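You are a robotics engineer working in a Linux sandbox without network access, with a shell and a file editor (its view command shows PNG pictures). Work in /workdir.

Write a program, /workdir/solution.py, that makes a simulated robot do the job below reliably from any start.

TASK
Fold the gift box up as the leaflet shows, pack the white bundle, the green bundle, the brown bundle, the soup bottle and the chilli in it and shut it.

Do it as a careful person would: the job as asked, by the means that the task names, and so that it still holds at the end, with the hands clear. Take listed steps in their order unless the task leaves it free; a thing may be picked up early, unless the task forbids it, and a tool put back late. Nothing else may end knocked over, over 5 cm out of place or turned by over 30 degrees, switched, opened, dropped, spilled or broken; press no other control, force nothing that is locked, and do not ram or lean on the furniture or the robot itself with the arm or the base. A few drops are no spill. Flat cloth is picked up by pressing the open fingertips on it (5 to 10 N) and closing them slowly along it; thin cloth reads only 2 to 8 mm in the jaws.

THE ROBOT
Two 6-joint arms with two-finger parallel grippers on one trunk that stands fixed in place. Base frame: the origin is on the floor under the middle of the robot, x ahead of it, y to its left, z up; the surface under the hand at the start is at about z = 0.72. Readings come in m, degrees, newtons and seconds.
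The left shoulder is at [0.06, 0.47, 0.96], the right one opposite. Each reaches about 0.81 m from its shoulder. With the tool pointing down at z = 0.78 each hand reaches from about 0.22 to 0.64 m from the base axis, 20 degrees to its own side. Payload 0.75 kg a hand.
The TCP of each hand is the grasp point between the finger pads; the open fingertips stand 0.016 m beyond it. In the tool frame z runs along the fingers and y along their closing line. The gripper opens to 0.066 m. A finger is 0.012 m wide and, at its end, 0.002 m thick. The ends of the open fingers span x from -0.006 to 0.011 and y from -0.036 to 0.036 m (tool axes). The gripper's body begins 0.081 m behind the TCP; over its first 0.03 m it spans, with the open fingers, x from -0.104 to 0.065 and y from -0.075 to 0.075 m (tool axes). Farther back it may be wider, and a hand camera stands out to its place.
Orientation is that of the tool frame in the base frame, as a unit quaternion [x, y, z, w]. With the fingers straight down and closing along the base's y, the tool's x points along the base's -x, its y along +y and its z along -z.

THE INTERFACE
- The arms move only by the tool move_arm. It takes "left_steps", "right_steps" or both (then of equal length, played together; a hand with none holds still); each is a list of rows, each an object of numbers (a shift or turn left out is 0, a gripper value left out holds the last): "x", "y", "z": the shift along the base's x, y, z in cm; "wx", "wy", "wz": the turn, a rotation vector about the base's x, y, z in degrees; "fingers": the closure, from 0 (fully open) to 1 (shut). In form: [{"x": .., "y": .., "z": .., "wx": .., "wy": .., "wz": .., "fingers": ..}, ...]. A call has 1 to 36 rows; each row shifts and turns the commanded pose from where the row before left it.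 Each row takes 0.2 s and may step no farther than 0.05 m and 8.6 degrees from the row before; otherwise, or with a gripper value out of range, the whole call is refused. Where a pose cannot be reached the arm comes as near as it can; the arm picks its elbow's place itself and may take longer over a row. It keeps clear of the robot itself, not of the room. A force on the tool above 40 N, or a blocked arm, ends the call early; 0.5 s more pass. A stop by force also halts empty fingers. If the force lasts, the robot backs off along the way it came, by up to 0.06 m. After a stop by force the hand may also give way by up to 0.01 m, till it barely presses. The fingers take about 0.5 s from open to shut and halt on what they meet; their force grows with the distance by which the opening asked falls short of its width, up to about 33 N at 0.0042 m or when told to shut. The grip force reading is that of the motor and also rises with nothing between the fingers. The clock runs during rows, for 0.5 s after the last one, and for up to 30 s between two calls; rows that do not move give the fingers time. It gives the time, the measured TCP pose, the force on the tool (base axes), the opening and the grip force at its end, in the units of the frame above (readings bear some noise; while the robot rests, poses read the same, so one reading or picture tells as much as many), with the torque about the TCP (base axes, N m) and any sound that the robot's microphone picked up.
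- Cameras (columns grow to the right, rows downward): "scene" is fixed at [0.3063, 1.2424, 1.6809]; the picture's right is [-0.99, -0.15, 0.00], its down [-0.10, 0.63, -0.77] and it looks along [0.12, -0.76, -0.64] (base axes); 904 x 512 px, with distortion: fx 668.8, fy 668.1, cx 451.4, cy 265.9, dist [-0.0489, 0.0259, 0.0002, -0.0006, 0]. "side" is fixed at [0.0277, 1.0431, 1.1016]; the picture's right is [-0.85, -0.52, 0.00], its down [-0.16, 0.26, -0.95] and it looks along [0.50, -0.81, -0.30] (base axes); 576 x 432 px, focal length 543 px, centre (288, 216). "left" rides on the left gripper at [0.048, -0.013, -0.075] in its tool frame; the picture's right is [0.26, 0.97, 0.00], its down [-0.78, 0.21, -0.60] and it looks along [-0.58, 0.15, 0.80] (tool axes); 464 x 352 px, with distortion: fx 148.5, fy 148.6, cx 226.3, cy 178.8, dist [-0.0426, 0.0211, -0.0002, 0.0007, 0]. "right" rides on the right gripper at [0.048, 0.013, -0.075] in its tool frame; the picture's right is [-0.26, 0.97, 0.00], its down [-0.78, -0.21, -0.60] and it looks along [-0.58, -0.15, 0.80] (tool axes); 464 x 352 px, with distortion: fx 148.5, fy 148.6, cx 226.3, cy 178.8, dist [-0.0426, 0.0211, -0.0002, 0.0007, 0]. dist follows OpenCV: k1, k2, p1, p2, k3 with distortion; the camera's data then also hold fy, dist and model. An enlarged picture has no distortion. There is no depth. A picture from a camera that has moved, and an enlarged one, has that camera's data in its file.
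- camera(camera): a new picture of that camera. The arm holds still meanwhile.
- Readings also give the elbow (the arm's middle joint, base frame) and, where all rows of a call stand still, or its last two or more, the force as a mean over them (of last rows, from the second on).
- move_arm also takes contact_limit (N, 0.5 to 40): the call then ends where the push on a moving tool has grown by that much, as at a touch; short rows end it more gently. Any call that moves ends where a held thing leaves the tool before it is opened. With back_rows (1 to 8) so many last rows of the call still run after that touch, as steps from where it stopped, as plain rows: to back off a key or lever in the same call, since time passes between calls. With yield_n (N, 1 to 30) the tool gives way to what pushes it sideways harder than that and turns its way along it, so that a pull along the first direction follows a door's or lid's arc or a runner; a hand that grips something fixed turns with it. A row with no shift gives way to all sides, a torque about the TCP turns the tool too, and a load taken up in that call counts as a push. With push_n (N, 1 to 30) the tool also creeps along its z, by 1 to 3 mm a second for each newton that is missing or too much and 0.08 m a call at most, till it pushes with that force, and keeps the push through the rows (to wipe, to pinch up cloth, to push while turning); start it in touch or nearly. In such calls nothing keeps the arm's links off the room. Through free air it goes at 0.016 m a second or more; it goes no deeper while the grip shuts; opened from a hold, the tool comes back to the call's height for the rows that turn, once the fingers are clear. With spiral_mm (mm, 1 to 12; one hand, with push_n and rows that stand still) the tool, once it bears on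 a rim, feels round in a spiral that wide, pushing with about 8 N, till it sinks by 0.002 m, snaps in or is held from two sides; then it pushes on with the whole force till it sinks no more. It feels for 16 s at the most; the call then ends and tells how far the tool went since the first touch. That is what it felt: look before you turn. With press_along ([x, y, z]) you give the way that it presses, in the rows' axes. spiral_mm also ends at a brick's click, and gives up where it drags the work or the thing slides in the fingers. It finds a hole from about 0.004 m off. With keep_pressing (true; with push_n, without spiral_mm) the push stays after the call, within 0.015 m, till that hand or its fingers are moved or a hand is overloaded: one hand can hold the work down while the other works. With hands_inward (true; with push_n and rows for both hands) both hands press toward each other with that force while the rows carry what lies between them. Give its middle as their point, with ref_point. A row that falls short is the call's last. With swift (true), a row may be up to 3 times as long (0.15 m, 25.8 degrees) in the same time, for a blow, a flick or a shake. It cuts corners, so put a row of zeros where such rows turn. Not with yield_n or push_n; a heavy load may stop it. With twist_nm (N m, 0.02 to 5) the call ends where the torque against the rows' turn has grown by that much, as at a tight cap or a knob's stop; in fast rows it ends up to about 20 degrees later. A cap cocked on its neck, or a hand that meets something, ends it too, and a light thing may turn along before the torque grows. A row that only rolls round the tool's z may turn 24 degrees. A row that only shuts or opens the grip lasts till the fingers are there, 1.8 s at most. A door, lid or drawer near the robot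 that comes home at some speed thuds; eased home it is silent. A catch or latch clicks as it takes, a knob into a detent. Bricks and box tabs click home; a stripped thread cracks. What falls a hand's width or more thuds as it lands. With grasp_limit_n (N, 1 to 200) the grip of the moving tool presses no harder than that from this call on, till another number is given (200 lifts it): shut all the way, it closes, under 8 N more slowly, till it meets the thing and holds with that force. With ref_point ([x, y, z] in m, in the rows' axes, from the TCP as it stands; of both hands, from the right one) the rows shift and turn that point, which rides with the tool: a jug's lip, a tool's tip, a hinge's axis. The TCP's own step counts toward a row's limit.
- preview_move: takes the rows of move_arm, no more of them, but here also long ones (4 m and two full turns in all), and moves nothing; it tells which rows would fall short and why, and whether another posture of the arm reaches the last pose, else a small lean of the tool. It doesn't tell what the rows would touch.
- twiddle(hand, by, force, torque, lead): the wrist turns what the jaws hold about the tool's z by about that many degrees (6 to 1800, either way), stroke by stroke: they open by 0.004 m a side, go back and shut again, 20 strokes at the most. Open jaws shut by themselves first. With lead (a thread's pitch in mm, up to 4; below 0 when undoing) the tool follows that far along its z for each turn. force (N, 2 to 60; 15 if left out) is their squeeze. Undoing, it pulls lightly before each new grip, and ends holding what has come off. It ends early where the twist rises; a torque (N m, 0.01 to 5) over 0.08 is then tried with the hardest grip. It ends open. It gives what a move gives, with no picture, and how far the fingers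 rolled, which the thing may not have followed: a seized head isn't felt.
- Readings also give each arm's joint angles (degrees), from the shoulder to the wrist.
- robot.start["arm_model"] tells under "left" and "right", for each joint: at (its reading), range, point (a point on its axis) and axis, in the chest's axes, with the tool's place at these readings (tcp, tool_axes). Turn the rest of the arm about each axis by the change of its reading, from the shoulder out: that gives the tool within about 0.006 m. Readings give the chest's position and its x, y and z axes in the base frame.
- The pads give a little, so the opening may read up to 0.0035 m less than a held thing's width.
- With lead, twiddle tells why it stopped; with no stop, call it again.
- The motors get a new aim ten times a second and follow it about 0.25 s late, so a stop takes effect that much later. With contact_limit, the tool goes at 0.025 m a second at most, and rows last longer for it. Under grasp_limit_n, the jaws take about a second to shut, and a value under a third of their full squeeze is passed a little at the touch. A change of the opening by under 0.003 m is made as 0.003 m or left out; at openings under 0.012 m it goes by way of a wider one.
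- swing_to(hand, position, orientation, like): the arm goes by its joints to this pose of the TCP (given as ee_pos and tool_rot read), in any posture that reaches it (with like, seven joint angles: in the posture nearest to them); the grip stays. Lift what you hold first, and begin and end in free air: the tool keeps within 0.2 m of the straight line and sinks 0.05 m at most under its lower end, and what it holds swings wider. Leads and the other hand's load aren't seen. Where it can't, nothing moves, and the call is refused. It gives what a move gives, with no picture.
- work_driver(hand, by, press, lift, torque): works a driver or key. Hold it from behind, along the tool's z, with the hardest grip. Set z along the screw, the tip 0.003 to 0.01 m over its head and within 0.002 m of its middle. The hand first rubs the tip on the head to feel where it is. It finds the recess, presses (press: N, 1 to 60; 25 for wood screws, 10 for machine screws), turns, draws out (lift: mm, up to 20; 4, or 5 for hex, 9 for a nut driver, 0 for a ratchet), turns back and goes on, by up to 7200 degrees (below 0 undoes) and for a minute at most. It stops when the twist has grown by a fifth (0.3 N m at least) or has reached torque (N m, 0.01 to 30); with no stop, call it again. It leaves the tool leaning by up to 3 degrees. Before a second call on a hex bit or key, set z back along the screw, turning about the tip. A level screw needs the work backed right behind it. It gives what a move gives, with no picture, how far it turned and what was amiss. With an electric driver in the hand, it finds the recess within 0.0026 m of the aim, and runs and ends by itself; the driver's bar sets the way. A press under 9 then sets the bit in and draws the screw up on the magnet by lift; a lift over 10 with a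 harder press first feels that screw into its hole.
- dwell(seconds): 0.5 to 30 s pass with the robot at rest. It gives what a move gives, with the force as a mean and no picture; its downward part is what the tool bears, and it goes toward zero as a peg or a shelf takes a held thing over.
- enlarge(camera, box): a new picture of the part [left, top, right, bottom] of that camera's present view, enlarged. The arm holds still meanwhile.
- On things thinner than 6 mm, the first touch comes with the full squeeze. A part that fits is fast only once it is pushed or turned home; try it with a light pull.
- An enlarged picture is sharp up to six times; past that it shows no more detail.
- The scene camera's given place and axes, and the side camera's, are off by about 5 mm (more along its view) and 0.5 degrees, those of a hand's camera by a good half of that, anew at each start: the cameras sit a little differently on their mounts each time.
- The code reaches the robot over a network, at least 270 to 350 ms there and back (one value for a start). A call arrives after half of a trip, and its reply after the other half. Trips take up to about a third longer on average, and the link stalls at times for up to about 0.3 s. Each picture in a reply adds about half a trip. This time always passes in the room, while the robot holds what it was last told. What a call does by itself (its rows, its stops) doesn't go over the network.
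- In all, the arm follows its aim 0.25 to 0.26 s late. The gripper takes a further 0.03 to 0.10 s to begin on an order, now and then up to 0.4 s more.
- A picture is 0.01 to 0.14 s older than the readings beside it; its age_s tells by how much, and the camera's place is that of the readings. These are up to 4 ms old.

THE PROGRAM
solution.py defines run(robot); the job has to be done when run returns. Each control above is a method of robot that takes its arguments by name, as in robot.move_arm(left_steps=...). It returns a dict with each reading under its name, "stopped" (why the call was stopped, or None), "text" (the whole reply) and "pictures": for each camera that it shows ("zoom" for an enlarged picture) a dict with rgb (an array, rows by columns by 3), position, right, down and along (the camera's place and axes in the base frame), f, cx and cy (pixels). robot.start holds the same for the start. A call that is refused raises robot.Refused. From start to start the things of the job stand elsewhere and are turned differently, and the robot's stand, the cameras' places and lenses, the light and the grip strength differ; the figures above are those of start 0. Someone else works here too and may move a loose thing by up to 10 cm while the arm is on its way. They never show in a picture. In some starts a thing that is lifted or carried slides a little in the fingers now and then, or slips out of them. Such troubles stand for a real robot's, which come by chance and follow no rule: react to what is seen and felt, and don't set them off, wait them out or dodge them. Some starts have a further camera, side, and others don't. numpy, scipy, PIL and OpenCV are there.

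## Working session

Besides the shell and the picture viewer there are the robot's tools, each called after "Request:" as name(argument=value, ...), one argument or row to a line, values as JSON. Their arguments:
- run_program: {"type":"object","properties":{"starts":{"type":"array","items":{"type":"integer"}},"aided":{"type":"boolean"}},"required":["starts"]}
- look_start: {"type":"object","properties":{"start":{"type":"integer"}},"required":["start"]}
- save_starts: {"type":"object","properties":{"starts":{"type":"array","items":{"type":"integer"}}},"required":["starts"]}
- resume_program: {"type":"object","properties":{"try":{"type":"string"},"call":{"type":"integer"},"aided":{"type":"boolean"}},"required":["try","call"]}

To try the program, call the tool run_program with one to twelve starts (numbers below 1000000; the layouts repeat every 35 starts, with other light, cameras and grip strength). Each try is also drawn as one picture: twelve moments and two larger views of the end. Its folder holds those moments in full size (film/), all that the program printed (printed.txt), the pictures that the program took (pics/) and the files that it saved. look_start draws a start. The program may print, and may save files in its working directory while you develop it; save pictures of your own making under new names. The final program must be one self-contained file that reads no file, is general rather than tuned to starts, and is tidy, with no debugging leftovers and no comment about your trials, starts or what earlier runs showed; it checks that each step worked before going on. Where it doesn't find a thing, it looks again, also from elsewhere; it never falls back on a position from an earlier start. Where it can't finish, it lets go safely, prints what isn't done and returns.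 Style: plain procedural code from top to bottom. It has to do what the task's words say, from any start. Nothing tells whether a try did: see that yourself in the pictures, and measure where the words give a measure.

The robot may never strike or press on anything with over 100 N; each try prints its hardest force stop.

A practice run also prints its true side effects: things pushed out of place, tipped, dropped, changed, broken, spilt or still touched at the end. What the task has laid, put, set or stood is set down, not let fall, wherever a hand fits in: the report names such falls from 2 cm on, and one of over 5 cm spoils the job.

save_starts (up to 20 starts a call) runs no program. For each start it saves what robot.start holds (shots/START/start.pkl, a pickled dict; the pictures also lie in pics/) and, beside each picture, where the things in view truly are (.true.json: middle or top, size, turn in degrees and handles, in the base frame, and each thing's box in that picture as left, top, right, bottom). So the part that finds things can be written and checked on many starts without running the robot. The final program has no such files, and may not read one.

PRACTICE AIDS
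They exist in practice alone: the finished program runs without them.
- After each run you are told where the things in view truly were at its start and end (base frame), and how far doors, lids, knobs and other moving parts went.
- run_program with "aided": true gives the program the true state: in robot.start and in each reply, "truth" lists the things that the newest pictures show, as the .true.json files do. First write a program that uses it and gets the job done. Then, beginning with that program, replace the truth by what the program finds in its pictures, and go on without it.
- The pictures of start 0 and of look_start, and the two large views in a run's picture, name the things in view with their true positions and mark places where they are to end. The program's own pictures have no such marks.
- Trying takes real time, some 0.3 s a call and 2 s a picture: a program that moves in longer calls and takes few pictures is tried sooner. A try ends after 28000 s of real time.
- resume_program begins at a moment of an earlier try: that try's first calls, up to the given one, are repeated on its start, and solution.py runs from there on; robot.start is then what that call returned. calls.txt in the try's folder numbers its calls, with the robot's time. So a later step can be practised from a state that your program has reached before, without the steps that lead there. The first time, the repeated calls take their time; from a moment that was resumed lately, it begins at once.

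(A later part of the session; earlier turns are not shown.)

View /workdir/tmp/m.png

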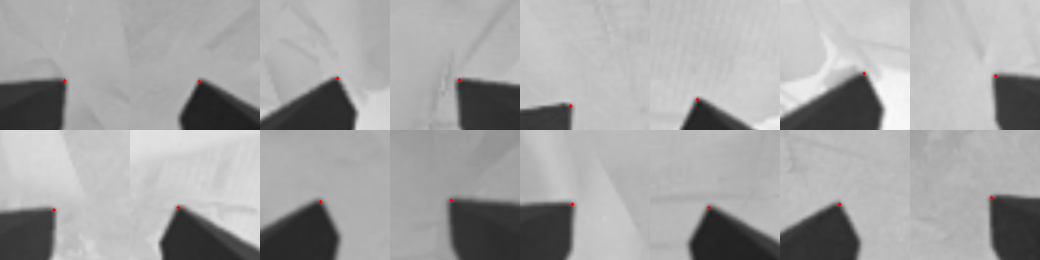

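```bash
cd /workdir/src && ls -la && wc -l *.py && cat mk && cat a_arms.py
```

```text
total 120
drwxr-xr-x  2 agent agent  4096 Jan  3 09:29 .
drwxr-xr-x 10 agent agent  4096 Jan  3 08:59 ..
-rw-r--r--  1 agent agent 11991 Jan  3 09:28 a_arms.py
-rw-r--r--  1 agent agent 16459 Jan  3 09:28 b_box.py
-rw-r--r--  1 agent agent  6390 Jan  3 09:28 c_find.py
-rw-r--r--  1 agent agent  9526 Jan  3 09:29 d_carry.py
-rw-r--r--  1 agent agent  2189 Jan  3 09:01 dry.py
-rw-r--r--  1 agent agent 15435 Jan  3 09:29 e_fold.py
-rw-r--r--  1 agent agent   427 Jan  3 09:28 ed.py
-rwxr-xr-x  1 agent agent   124 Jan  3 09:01 mk
-rw-r--r--  1 agent agent  1012 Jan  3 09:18 off.py
-rw-r--r--  1 agent agent  6320 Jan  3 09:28 shim.py
-rw-r--r--  1 agent agent  1048 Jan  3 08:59 t1.py
-rw-r--r--  1 agent agent   794 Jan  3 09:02 t2.py
-rw-r--r--  1 agent agent  1295 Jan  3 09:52 t3.py
-rw-r--r--  1 agent agent  2423 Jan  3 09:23 t4.py
-rw-r--r--  1 agent agent    48 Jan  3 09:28 x_full.py
  316 a_arms.py
  334 b_box.py
  108 c_find.py
  222 d_carry.py
   32 dry.py
  373 e_fold.py
    7 ed.py
   13 off.py
  106 shim.py
   17 t1.py
   13 t2.py
   14 t3.py
   29 t4.py
    3 x_full.py
 1587 total
#!/bin/bash
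cd /workdir/src; cat [a-e]_*.py ${1:+shim.py} "$@" > ../solution.py; python3 -m py_compile ../solution.py; date
"""Fold the gift box, pack the five things in it and shut it.

Lengths are in mm, angles in degrees and forces in N. The table frame is the base frame with z = 0
on the table. The box frame lies under the middle of the box's floor, with u along the front wall
and v toward the lid. Card springs back, so every crease is first folded well past its final angle.
"""
import itertools
import re

import cv2
import numpy as np
from scipy.optimize import least_squares
from scipy.spatial.transform import Rotation

# What is known so far: the robot, its last reply, each arm, the box and the things to pack.
state = {}


class Trouble(Exception):
    """A step did not work."""


def require(condition, complaint):
    if not condition:
        raise Trouble(complaint)


# ---------------------------------------------------------------------------------------- geometry

UP = np.array([0.0, 0.0, 1.0])
DOWN = np.diag([-1.0, 1.0, -1.0])


def rx(angle):
    c, s = np.cos(np.radians(angle)), np.sin(np.radians(angle))
    return np.array([[1, 0, 0], [0, c, -s], [0, s, c]])


def ry(angle):
    c, s = np.cos(np.radians(angle)), np.sin(np.radians(angle))
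    return np.array([[c, 0, s], [0, 1, 0], [-s, 0, c]])


def rz(angle):
    c, s = np.cos(np.radians(angle)), np.sin(np.radians(angle))
    return np.array([[c, -s, 0], [s, c, 0], [0, 0, 1]])


def matrix(turn):
    return Rotation.from_rotvec(np.radians(turn)).as_matrix()


def turn_of(R):
    return Rotation.from_matrix(R).as_rotvec(degrees=True)


def length(vector):
    return np.linalg.norm(vector, axis=-1)


def pointing(heading, lean_u=0, lean_v=0):
    """Fingers down and closing along v, then turned by heading, the wrist leaning toward u and v."""
    return matrix([-lean_v, lean_u, 0]) @ rz(heading) @ DOWN


def box_frame():
    box = state["box"]
    return rz(box["yaw"]), np.array([box["x"], box["y"], 0])


def in_box_frame(point):
    axes, origin = box_frame()
    return (point - origin) @ axes


# -------------------------------------------------------------------------------------------- arms

HANDS = {"left": -1, "right": 1}
TABLE_HEIGHT = 720
UPPER_ARM, FOREARM, HAND, ELBOW_KINK = 305.85, 300.0, 199.7, 11.227
LIMITS = np.array([[-175, 175], [-104, 70], [2, 178], [-175, 175], [-105, 126], [-175, 175]])
STIFFNESS = np.array([43, 265, 227, 78, 37, 10.4]) * 1000  # N mm per radian
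TIP = np.array([3.0, 0.0, 16.0])  # the point between the fingertips, from the TCP
OPEN = 66
FULL_GRIP = 200
# Corners of the gripper's body and of its cameras, from the tip, in tool axes.
HULL = np.array([(x, side * y, z) for side in (-1, 1) for x, y, z in (
    (22, 75, -97), (-22, 75, -97), (22, 75, -130), (-22, 75, -130),
    (65, 22, -91), (-104, 25, -97), (-120, 25, -130))])


def shoulder(hand):
    return np.array([60.0, -470.0 * HANDS[hand], 960.0 - TABLE_HEIGHT])


def forward(hand, q):
    """The TCP's place, the tool's axes and the Jacobian at the joint angles q."""
    s = HANDS[hand]
    R1 = rz(s * q[0])
    R3 = R1 @ ry(q[1] + q[2] - 90)
    R4 = R3 @ rx(s * q[3])
    R = R4 @ ry(q[4]) @ rx(s * q[5]) @ ry(90)
    base = shoulder(hand)
    elbow = base + R1 @ ry(q[1] + ELBOW_KINK) @ UP * UPPER_ARM
    wrist = elbow + R3[:, 0] * FOREARM
    p = wrist + R[:, 2] * HAND
    axes = np.array([s * UP, R1[:, 1], R1[:, 1], s * R3[:, 0], R4[:, 1], s * R[:, 2]])
    pivots = np.array([base, base, elbow, wrist, wrist, wrist])
    return p, R, np.r_[np.cross(axes, p - pivots).T, axes.T]


def inverse(hand, p, R):
    """The joint angles for a pose of the TCP, or None if it is too far."""
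    s = HANDS[hand]
    wrist = p - HAND * R[:, 2] - shoulder(hand)
    c = (wrist @ wrist - UPPER_ARM ** 2 - FOREARM ** 2) / (2 * UPPER_ARM * FOREARM)
    if abs(c) > 1:
        return None
    inward = np.arctan2(FOREARM * np.sqrt(1 - c * c), UPPER_ARM + FOREARM * c)
    q1 = np.degrees(np.arctan2(wrist[1], wrist[0]))
    q2 = np.degrees(np.arctan2(length(wrist[:2]), wrist[2]) - inward) - ELBOW_KINK
    q3 = np.degrees(np.arccos(c)) + ELBOW_KINK
    M = (rz(q1) @ ry(q2 + q3 - 90)).T @ R @ ry(-90)
    q4, q5, q6 = np.degrees([np.arctan2(M[1, 0], -M[2, 0]), np.arccos(np.clip(M[0, 0], -1, 1)),
                             np.arctan2(M[0, 1], M[0, 2])])
    return np.array([s * q1, q2, q3, s * q4, q5, s * q6])


def levers(hand, q):
    """The level distances (m) from each joint's axis to the TCP and to the wrist."""
    _, R, J = forward(hand, q)
    return J[2] / 1000, (J[2] - HAND * np.cross(J[3:].T, R[:, 2])[:, 2]) / 1000


def misreading(hand, q, errors):
    """How far the joints truly lie from their readings: fixed offsets, and flex under the weight."""
    tool, wrist = levers(hand, q)
    return errors[:6] + np.r_[0, errors[6:10] * [wrist[1], wrist[2], tool[3], tool[4]], 0]


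def lead(hand, q, load):
    """How far the command must lead each joint to bear the weight and a load, and its friction."""
    tool, wrist = levers(hand, q)
    _, R, J = forward(hand, q)
    torque = J.T @ np.r_[load[:3], load[3:] + np.cross(R @ TIP, load[:3])]
    sag = [0, 2.7 * wrist[1], 2.37 * wrist[2] - 0.56 * tool[2], 2.9 * tool[3], 4.5 * tool[4], 0]
    friction = [0.34, 1.55 * abs(wrist[1]), 0.19 + 0.87 * abs(wrist[2]), 0.16, 0.09, 0.32]
    return sag + np.degrees(torque / STIFFNESS), np.array(friction)


def joints(hand):
    """The joint readings, refined with the TCP's finer reading."""
    reply = state["reply"]
    q = np.delete(reply[hand + "_joint angles"], 2).astype(float)
    p, _, J = forward(hand, q)
    miss = np.array(reply[hand + "_ee_pos"]) * 1000 - TABLE_HEIGHT * UP - p
    q[:3] += np.degrees(np.linalg.lstsq(J[:3, :3], miss, rcond=0.05)[0])
    return q


def opening(hand):
    return state["reply"][hand + "_gripper_width"] * 1000


def tip_pose(hand, q):
    """Where the tip truly is when the joints read q."""
    p, R, _ = forward(hand, q + misreading(hand, q, state[hand]["errors"]))
    return p + R @ TIP, R


def finger(hand, y=0):
    """The point y along the closing line from the tip, in the box frame."""
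    p, R = tip_pose(hand, joints(hand))
    return in_box_frame(p + R[:, 1] * y)


def solve(hand, p, R):
    """The readings at which the tip truly has this pose, or None."""
    q = inverse(hand, p - R @ TIP, R)
    if q is None:
        return None
    errors = state[hand]["errors"]
    q = q - misreading(hand, q - misreading(hand, q, errors), errors)
    within = (q > LIMITS[:, 0] + 1.5).all() and (q < LIMITS[:, 1] - 1.5).all()
    return q if within and q[4] > 7 else None


def over(point, R, width=None, y=0, push=(0, 0, 0)):
    """An aim in the table frame for the point y along the closing line, pushing there with a force."""
    arm = R[:, 1] * y
    return dict(p=point - arm, R=R, width=width, load=np.r_[push, np.cross(arm, push)])


def at(point, R, width=None, y=0, push=(0, 0, 0)):
    """The same in the box frame."""
    axes, origin = box_frame()
    return over(origin + axes @ point, axes @ R, width, y, axes @ push)


def send(hand, rows, **options):
    state["reply"] = state["robot"].move_arm(**{hand + "_steps": rows}, **options)
    state["clicks"] += state["reply"]["text"].count("click")
    return state["reply"]


def wait(seconds):
    state["reply"] = state["robot"].dwell(seconds=seconds)
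    state["clicks"] += state["reply"]["text"].count("click")


def start_afresh(hand):
    """Take the arm as it stands, as the robot does after a stop."""
    q = joints(hand)
    load = np.zeros(6)
    state[hand].update(goal=q, command=q + 0.6 * lead(hand, q, load)[0], load=load, moves=0)


def play(hand, path, free):
    """Drive through a path of (joints, load, width). A move through free air also learns its miss."""
    arm = state[hand]
    last = joints(hand) if free and not arm["load"].any() else arm["goal"]
    ahead, friction = lead(hand, last, arm["load"])
    side = np.clip((arm["command"] - last - ahead) / friction, -1, 1)
    p, R, _ = forward(hand, arm["command"])
    path = [(last, arm["load"], arm["width"])] + path
    rows, reached = [], []
    for i, (q, load, width) in enumerate(path):
        ahead, friction = lead(hand, q, load)
        side = np.clip(side + (path[max(i, 1)][0] - path[max(i, 1) - 1][0]) / 0.02, -1, 1)
        command = np.clip(q + ahead + side * friction, LIMITS[:, 0] + 0.5, LIMITS[:, 1] - 0.5)
        next_p, next_R, _ = forward(hand, command)
        step = np.r_[(next_p - p) / 10, turn_of(next_R @ R.T)]
        parts = int(max(length(step[:3]) / 4.9, length(step[3:]) / 8.5)) + 1
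        row = dict(zip(("x", "y", "z", "wx", "wy", "wz"), map(float, step / parts)))
        if width != arm["width"]:
            row["fingers"] = float(np.clip(1 - width / OPEN, 0, 1))
        rows += [row] * parts
        reached += [i] * parts
        p, R = next_p, next_R
        arm.update(command=command, goal=q, load=load, width=width)
    for first in range(0, len(rows), 36):
        reply = send(hand, rows[first:first + 36])
        if reply["stopped"] or "out of reach" in reply["text"]:
            start_afresh(hand)
            require("left the tool" in reply["text"], f"the {hand} arm was stopped on its way")
            row = re.search(r"in row (\d+)", reply["text"])
            done = min(first + (int(row.group(1)) if row else 36), len(rows) - 1)
            arm["width"] = None
            return play(hand, path[reached[done]:], free)
    if free and not arm["load"].any():
        arm["command"] = command + (joints(hand) - q) * (0.35 if arm["moves"] > 1 else 0.8)
        arm["moves"] += 1


def straight_path(hand, q, load, width, aims, step, turn):
    """The path from the joints q through the aims, in steps of at most step and turn, or None."""
    p, R = tip_pose(hand, q)
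    path = []
    for aim in aims:
        shift, spin, more = aim["p"] - p, turn_of(aim["R"] @ R.T), aim["load"] - load
        wider = 0 if aim["width"] is None else aim["width"] - width
        count = int(np.ceil(max(1, length(shift) / step, length(spin) / turn, length(more[:3]) / 10)))
        for t in np.arange(1, count + 1) / count:
            before, q = q, solve(hand, p + shift * t, matrix(spin * t) @ R)
            if q is None or np.abs(q - before).max() > 90:
                return None
            path.append((q, load + more * t, width + wider * t))
        p, R, load, width = aim["p"], aim["R"], aim["load"], width + wider
    return path


def move(hand, *aims, step=30, turn=6, free=True):
    arm = state[hand]
    path = straight_path(hand, arm["goal"], arm["load"], arm["width"], aims, step, turn)
    require(path, f"the {hand} arm cannot reach where it has to go")
    play(hand, path, free)


def work(hand, *aims, step=30, turn=6):
    """A move in touch with something."""
    move(hand, *aims, step=step, turn=turn, free=False)


def swing(hand, aim):
    """Go through free air by the joints."""
    arm = state[hand]
    q = solve(hand, aim["p"], aim["R"])
    require(q is not None, f"the {hand} arm cannot reach where it has to go")
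    way = q - arm["goal"]
    count = int(max(np.abs(way) @ [1.6, 1.6, 1.2, 0.5, 0.5, 0.5], np.abs(way).max()) / 7) + 1
    width = arm["width"] if aim["width"] is None else aim["width"]
    play(hand, [(arm["goal"] + way * (i + 1) / count, np.zeros(6), width) for i in range(count)], True)


def grip(hand, width, force=FULL_GRIP):
    send(hand, [{"fingers": float(np.clip(1 - width / OPEN, 0, 1))}], grasp_limit_n=force)
    state[hand]["width"] = width


def press(hand, force, y=0):
    """Press down where the hand stands."""
    state[hand]["goal"] = joints(hand)
    R = box_frame()[0].T @ tip_pose(hand, joints(hand))[1]
    work(hand, at(finger(hand, y) - UP, R, y=y, push=-force * UP))


def rise(hand, height, width=None):
    """Stop pushing and go straight up."""
    p, R = tip_pose(hand, state[hand]["goal"])
    move(hand, over(p, R), over([p[0], p[1], max(height, p[2])], R, width))


def rest(hand):
    swing(hand, over((360, 30 - 330 * HANDS[hand], 170), pointing(45 * HANDS[hand])))
```

```bash
cd /workdir/src && cat b_box.py
```

```text
# ----------------------------------------------------------------------------------- the box's card

HALF_CARD = 1.5
POSE = ("x", "y", "yaw")


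def cut_panels():
    """Each panel of the flat blank: its parent, a point and the axis of its crease, its outline."""
    def whole(half):
        return half + [(-u, v) for u, v in half[::-1]]

    def quarter(points, s, t=1):
        return [(s * u, t * v) for u, v in points][::s * t]

    panels = {
        "floor": (None, (0, 0), (1, 0), whole([(101.5, -81.5), (101.5, 81.5)])),
        "front": ("floor", (0, -81.5), (-1, 0), whole([(104, -134.7), (104, -88), (101.5, -81.5)])),
        "top": ("front", (0, -134.7), (-1, 0), whole([(99.3, -141.5), (99.3, -134.7)])),
        "inner": ("top", (0, -141.5), (-1, 0), whole([(38.5, -193.3), (40, -196.3), (72, -196.3),
                                                      (73.5, -193.3), (96.3, -193.3), (99.3, -141.5)])),
        "back": ("floor", (0, 81.5), (1, 0), whole([(101.6, 81.5), (101.6, 134.7)])),
        "lid": ("back", (0, 134.7), (1, 0), whole([(97, 134.7), (97, 287.8)])),
        "flap": ("lid", (0, 287.8), (1, 0), whole([(92.5, 287.8), (80.7, 333)])),
    }
    side = [(101.5, -78.2), (155, -78.2), (155, 78.2), (101.5, 78.2)]
    ear = [(105.3, 78.2), (153.2, 78.2), (153.2, 119), (143, 138.7), (105.3, 138.7)]
    wing = [(97, 141), (106, 142.5), (114, 147.5), (123, 157), (133, 171.5), (142.5, 190),
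            (142.5, 264), (97, 282.5)]
    for end, s in (("far", 1), ("near", -1)):
        panels[end + " side"] = ("floor", (s * 101.5, 0), (0, -s), quarter(side, s))
        panels[end + " back ear"] = (end + " side", (s * 102, 78.2), (1, 0), quarter(ear, s))
        panels[end + " front ear"] = (end + " side", (s * 102, -78.2), (-1, 0), quarter(ear, s, -1))
        panels[end + " wing"] = ("lid", (s * 97, 0), (0, -s), quarter(wing, s))
    return {name: dict(parent=parent, hinge=np.r_[hinge, 0.0], axis=np.r_[axis, 0.0], outline=np.array(outline))
            for name, (parent, hinge, axis, outline) in panels.items()}


def mark_rims(panels):
    """Points every 5 mm round each panel: the panel's number, the point and the way out of it."""
    rims = []
    for number, panel in enumerate(panels.values()):
        for a, b in zip(panel["outline"], np.roll(panel["outline"], -1, 0)):
            count = int(length(b - a) / 5)
            du, dv = (b - a) / length(b - a)
            rims += [(number, *(a + (b - a) * (i + 0.5) / count), 0, dv, -du, 0) for i in range(count)]
    rims = np.array(rims)
    return rims[:, 0].astype(int), rims[:, 1:4], rims[:, 4:7]


PANELS = cut_panels()
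RIM_PANEL, RIM_POINT, RIM_OUTWARD = mark_rims(PANELS)


def panel_frames(box):
    """The turn and shift that take each panel from the flat blank to the table frame."""
    frames = {"floor": (rz(box["yaw"]), np.array([box["x"], box["y"], HALF_CARD]))}
    for name, panel in list(PANELS.items())[1:]:
        R, shift = frames[panel["parent"]]
        fold = matrix(panel["axis"] * box.get(name, 0))
        frames[name] = (R @ fold, shift + R @ (panel["hinge"] - fold @ panel["hinge"]))
    return frames


def rims(box):
    """The rim points in the table frame, with their ways outward and their panels' normals."""
    R, shift = (np.array(part)[RIM_PANEL] for part in zip(*panel_frames(box).values()))
    return np.einsum("nij,nj->ni", R, RIM_POINT) + shift, np.einsum("nij,nj->ni", R, RIM_OUTWARD), R[:, :, 2]


# ----------------------------------------------------------------------------------------- pictures

def note_mount(hand, picture):
    """Where the hand's camera is said to sit on the tool."""
    p, R, _ = forward(hand, joints(hand))
    place = np.array(picture["position"]) * 1000 - TABLE_HEIGHT * UP
    state[hand]["mount"] = R.T @ (place - p), R.T @ np.c_[picture["right"], picture["down"], picture["along"]]


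def placed(view, errors):
    """The view with its camera where it truly was, given the errors of the arm and the mount."""
    hand, q = view["hand"], view["joints"]
    p, R, _ = forward(hand, q + misreading(hand, q, errors))
    offset, axes = state[hand]["mount"]
    return dict(view, place=p + R @ (offset + errors[10:13]), axes=R @ matrix(errors[13:16]) @ axes)


def take_view(hand):
    wait(0.5)
    picture = state["robot"].camera(camera=hand)["pictures"][hand]
    if "mount" not in state[hand]:
        note_mount(hand, picture)
    view = dict(hand=hand, joints=joints(hand), rgb=np.asarray(picture["rgb"]),
                focus=np.array([picture["f"], picture.get("fy", picture["f"])]),
                centre=np.array([picture["cx"], picture["cy"]]), dist=picture.get("dist", np.zeros(5)))
    return placed(view, state[hand]["errors"])


def project(view, points):
    """The pixels of points in the table frame; what is far out of sight lands outside the picture."""
    rays = (points - view["place"]) @ view["axes"]
    depth = np.maximum(rays[..., 2], length(rays[..., :2]) / 2.4)
    x, y = rays[..., 0] / depth, rays[..., 1] / depth
    k1, k2, p1, p2, k3 = view["dist"]
    r = x * x + y * y
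    gain = 1 + r * (k1 + r * (k2 + r * k3))
    bent = [x * gain + 2 * p1 * x * y + p2 * (r + 2 * x * x), y * gain + p1 * (r + 2 * y * y) + 2 * p2 * x * y]
    return np.stack(bent, -1) * view["focus"] + view["centre"]


def sample(image, pixels):
    pixels = np.asarray(pixels, np.float32) - 0.5
    return cv2.remap(image, pixels[..., 0], pixels[..., 1], cv2.INTER_LINEAR)


def yellowness(view):
    """Card is yellower than the table, which may be glaring white. Also gives where it is light enough to tell."""
    rgb = cv2.GaussianBlur(view["rgb"].astype(np.float32), (0, 0), 0.7)
    light = rgb.mean(2)
    usable = cv2.medianBlur(light, 5) > 0.4 * np.percentile(light, 85)
    yellow = np.log((rgb[..., 0] + 0.5 * rgb[..., 1] + 10) / (1.5 * rgb[..., 2] + 10))
    yellow -= 0.15 * np.clip((rgb[..., 2] - 232) / 20, 0, 1)
    return yellow, cv2.erode(usable.astype(np.float32), np.ones((3, 3)))


def cover(box, shape, to_pixels):
    """The pixels that the card covers."""
    mask = np.zeros(shape, np.uint8)
    pixels = np.round((to_pixels(rims(box)[0]) - 0.5) * 16).astype(np.int32)
    for number in range(len(PANELS)):
        cv2.fillPoly(mask, [pixels[RIM_PANEL == number]], 1, shift=4)
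    return cv2.morphologyEx(mask, cv2.MORPH_CLOSE, np.ones((3, 3))).astype(np.float32)


def fit_outline(model, spread, reaches):
    """Fit the card's outline to a picture. model(x) gives the view and the box for the unknowns x.

    spread is how far each unknown may be off and reaches how many pixels each round searches.
    Gives x, its information matrix, how many points met an edge and their share of those in sight.
    """
    x = np.zeros(len(spread))
    prior = np.diag(1 / np.array(spread, float) ** 2)
    yellow, usable = yellowness(model(x)[0])
    for reach in reaches:
        view, box = model(x)
        points, outward, normal = rims(box)
        middle = project(view, points)
        along = project(view, points + 0.1 * np.cross(normal, outward)) - middle
        across = np.c_[along[:, 1], -along[:, 0]] / (length(along)[:, None] + 1e-9)
        across *= np.sign(((project(view, points + 0.1 * outward) - middle) * across).sum(1))[:, None]
        face = np.sign(((project(view, points + 0.1 * normal) - middle) * across).sum(1))[:, None]

        def edge(x):
            view, box = model(x)
            points, _, normal = rims(box)
            return project(view, points + HALF_CARD * face * normal)

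        def lines(offsets):
            return pixels[:, None] + np.array(offsets)[:, None] * across[:, None]

        pixels = edge(x)
        covered = cover(box, yellow.shape, lambda points: project(view, points))
        in_sight = (sample(covered, lines([2, 4])).max(1) < 0.5) & (sample(usable, lines([-2, 2])).min(1) > 0.99)
        offsets = np.arange(-reach, reach + 0.1, 0.5)
        inner, outer = lines(offsets - 1.5), lines(offsets + 1.5)
        clear = in_sight[:, None] & (np.minimum(sample(usable, inner), sample(usable, outer)) > 0.99)
        strength = (np.clip(sample(yellow, inner) - sample(yellow, outer) - 0.04, 0, 0.2) * clear / 0.1) ** 2
        J = np.stack([((edge(x + 0.01 * e) - pixels) * across).sum(1) / 0.01 for e in np.eye(len(x))], 1)
        dx = np.zeros(len(x))
        for blur in np.geomspace(0.6 * reach, max(1.2, reach / 6), 12):
            pull = strength * np.exp(-0.5 * ((offsets - (J @ dx)[:, None]) / blur) ** 2)
            total = pull.sum(1)
            weight = total / (total + 0.5) / max(1, blur / 3) ** 2
            information = J.T @ (J * weight[:, None]) + prior
            dx = np.linalg.solve(information, J.T @ (weight * (pull @ offsets) / (total + 1e-9)) - prior @ x)
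        x = x + dx
    met = np.count_nonzero(total > 0.2)
    return x, information, met, met / max(1, in_sight.sum())


def table_grid(low, high, step, height=0):
    """Points over the table; x goes along the columns and y along the rows."""
    x, y = np.meshgrid(np.arange(low[0], high[0], step), np.arange(low[1], high[1], step))
    return np.stack([x, y, np.full(x.shape, height)], -1).astype(float)


def search_box(view, box):
    """The place and turn at which the box's outline matches the view best, anywhere within reach."""
    step, half = 4, 110
    grid = table_grid((100, -400), (750, 800), step)
    pixels = project(view, grid)
    yellow, usable = (sample(image, pixels) for image in yellowness(view))
    usable = (usable > 0.99).astype(np.float32)
    around = cv2.GaussianBlur(yellow * usable, (0, 0), 3) / (cv2.GaussianBlur(usable, (0, 0), 3) + 1e-6)
    contrast = np.clip(yellow - around, -0.03, 0.03) * usable

    def cast_on_table(points):
        rays = points - view["place"]
        spots = view["place"] - rays * view["place"][2] / np.minimum(rays[:, 2:], -1)
        return (spots[:, :2] - [box["x"], box["y"]]) / step + half + 0.5

    found = []
    for yaw in range(-60, 61, 2):
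        shape = cover(dict(box, yaw=yaw), (2 * half + 1,) * 2, cast_on_table)
        match = cv2.filter2D(contrast, -1, shape - cv2.GaussianBlur(shape, (0, 0), 3), borderType=cv2.BORDER_CONSTANT)
        found.append((match.max(), yaw, *grid[np.unravel_index(match.argmax(), match.shape)][:2]))
    _, yaw, x, y = max(found)
    return dict(box, x=x, y=y, yaw=yaw)


def fit_box(view, box, reaches):
    """The box's pose and the angles of its folded panels as the view shows them, or None."""
    names = [name for name in box if name in PANELS and box[name]]
    spread = dict(x=10, y=10, yaw=3, **{name: 5 for name in names})

    def model(x):
        return view, dict(box, **{name: box[name] + change for name, change in zip(spread, x)})

    x, _, count, share = fit_outline(model, list(spread.values()), reaches)
    return model(x)[1] if count > 30 and share > 0.5 else None


def see_box(hand):
    """Measure the box from where the hand is; if it isn't where it was, search from higher up."""
    box = fit_box(take_view(hand), state["box"], (12, 5, 3))
    if box is None:
        p, R = tip_pose(hand, state[hand]["goal"])
        rise(hand, 150)
        for spot in ((420, 0), (380, 100), (350, -50)):
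            swing(hand, over((spot[0], spot[1] - 110 * HANDS[hand], 280), pointing(0)))
            view = take_view(hand)
            box = fit_box(view, search_box(view, state["box"]), (8, 5, 3))
            if box:
                break
        require(box, "the box can't be seen")
        swing(hand, over((p[0], p[1], max(p[2], 150)), R))
    state["box"] = box


def hover(hand, point, R, width=None, y=0):
    """Go to a point above the box and look, until the box is found to have stayed where it was."""
    for _ in range(4):
        aim = at(point, R, width, y)
        swing(hand, aim)
        see_box(hand)
        if length(at(point, R, width, y)["p"] - aim["p"]) < 8:
            return
    raise Trouble("the box does not stay in one place")


# -------------------------------------------------------------------------------------- calibration

# How far the errors of an arm may go: joint offsets, flex, the camera's shift and the camera's turn.
ERROR_SPREAD = np.array([1, 1, 1, 3, 3, 4, 2, 2, 4, 4, 3, 3, 3, 0.3, 0.3, 0.3])

# Where the hands look from (x, y, z, heading, leans): first from high up, then as they will work.
FAR_STANDS = {
    "left": [(340, 250, 260, 0, 0, 0), (400, 180, 200, -90, 0, 15), (340, 330, 180, -140, 0, -10),
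             (400, 300, 160, -30, -20, 0), (330, 200, 170, 20, 15, 20), (400, 230, 200, 80, -10, -15)],
    "right": [(330, 0, 250, 0, 0, -25), (400, -10, 200, -35, -15, -30), (320, 40, 150, 30, 10, -30),
              (400, 40, 220, 90, -10, -35), (330, 30, 260, 130, 0, -25), (330, 30, 150, 165, 0, -10)],
}
NEAR_STANDS = {
    "left": [(490, 180, 120, -150, 0, 0), (490, 130, 90, -90, 0, 0), (300, 80, 110, -90, 0, 0),
             (350, 150, 120, -45, 20, -15), (400, 230, 110, 0, 0, 0), (400, 200, 110, 0, 0, 40),
             (400, 0, 100, 0, 0, 30), (450, 60, 140, 0, -25, 0), (330, -50, 120, 80, -20, 12),
             (380, 30, 110, 90, 0, 28), (300, 120, 120, 90, 0, 10), (470, 130, 120, 90, 0, 10)],
    "right": [(330, -20, 110, 150, 0, 0), (400, -40, 130, 90, 0, -10), (460, -80, 110, 90, 0, 0),
              (310, -50, 140, 45, 20, 0), (450, 0, 130, 20, -25, -10), (400, 20, 150, 0, 0, -25),
              (440, -90, 100, 0, 0, -40), (380, -90, 110, 0, 0, 0), (330, -80, 130, -40, 0, 15),
              (300, -60, 110, -90, 0, 0), (410, 0, 110, -90, 0, -30), (400, -40, 140, -80, -20, 0)],
}


def sight_blank(hand):
    """Measure the hand camera's pose against the flat blank, or None if it can't be made out."""
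    view = take_view(hand)
    fits = []
    for box in (state["box"], search_box(view, state["box"])):
        def model(x):
            return dict(view, place=view["place"] + x[:3], axes=matrix(x[3:]) @ view["axes"]), box

        x, information, count, share = fit_outline(model, [15] * 3 + [4] * 3, (16, 8, 4, 3))
        if count > 50 and share > 0.6:
            scatter = 0.5 * np.linalg.inv(information) + np.diag([0.4] * 3 + [0.12] * 3) ** 2
            weight = np.linalg.cholesky(np.linalg.inv(scatter)).T
            fits.append(dict(model(x)[0], rgb=None, box=box, weight=weight, count=count))
    return max(fits, key=lambda fit: fit["count"], default=None)


def misfit(sight, errors, pose):
    """How far a sight is from what the arm's errors and the blank's pose (x, y, yaw) make of it."""
    box, view = sight["box"], placed(sight, errors)
    turn = rz(box["yaw"] - pose[2])
    place = turn @ (view["place"] - [pose[0], pose[1], 0]) + [box["x"], box["y"], 0]
    return np.r_[sight["place"] - place, turn_of(sight["axes"] @ (turn @ view["axes"]).T)]


def solve_errors(rounds):
    """Fit both arms' errors to rounds of sights, the blank lying still in each. Gives the misfit."""
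    def unpack(z):
        return dict(zip(HANDS, z[:32].reshape(2, 16) * ERROR_SPREAD)), z[32:].reshape(-1, 3)

    def residuals(z):
        errors, poses = unpack(z)
        return np.concatenate([z[:32]] + [sight["weight"] @ misfit(sight, errors[sight["hand"]], pose)
                                          for sights, pose in zip(rounds, poses) for sight in sights])

    guess = [state[hand]["errors"] / ERROR_SPREAD for hand in HANDS]
    guess += [[sights[-1]["box"][key] for key in POSE] for sights in rounds]
    result = least_squares(residuals, np.concatenate(guess), max_nfev=4)
    result = least_squares(residuals, result.x, loss="soft_l1", f_scale=2, max_nfev=8, ftol=1e-3)
    errors, poses = unpack(result.x)
    for hand in HANDS:
        state[hand]["errors"] = errors[hand]
    state["box"] = dict(zip(POSE, poses[-1]))
    return np.percentile(np.abs(result.fun[-6 * len(rounds[-1]):]), 90)


def calibrate(stands):
    """Look at the flat blank from many poses and learn the arms' errors."""
    for _ in range(3):
        sights = []
        for hand in HANDS:
            for stand in stands[hand]:
                swing(hand, over(stand[:3], pointing(*stand[3:]), OPEN))
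                sights += filter(None, [sight_blank(hand)])
            rest(hand)
        enough = all(sum(sight["hand"] == hand for sight in sights) >= len(stands[hand]) / 2 for hand in HANDS)
        if enough and solve_errors(state["rounds"] + [sights]) < 3:
            state["rounds"].append(sights)
            return
    raise Trouble("the flat box can't be made out")
```

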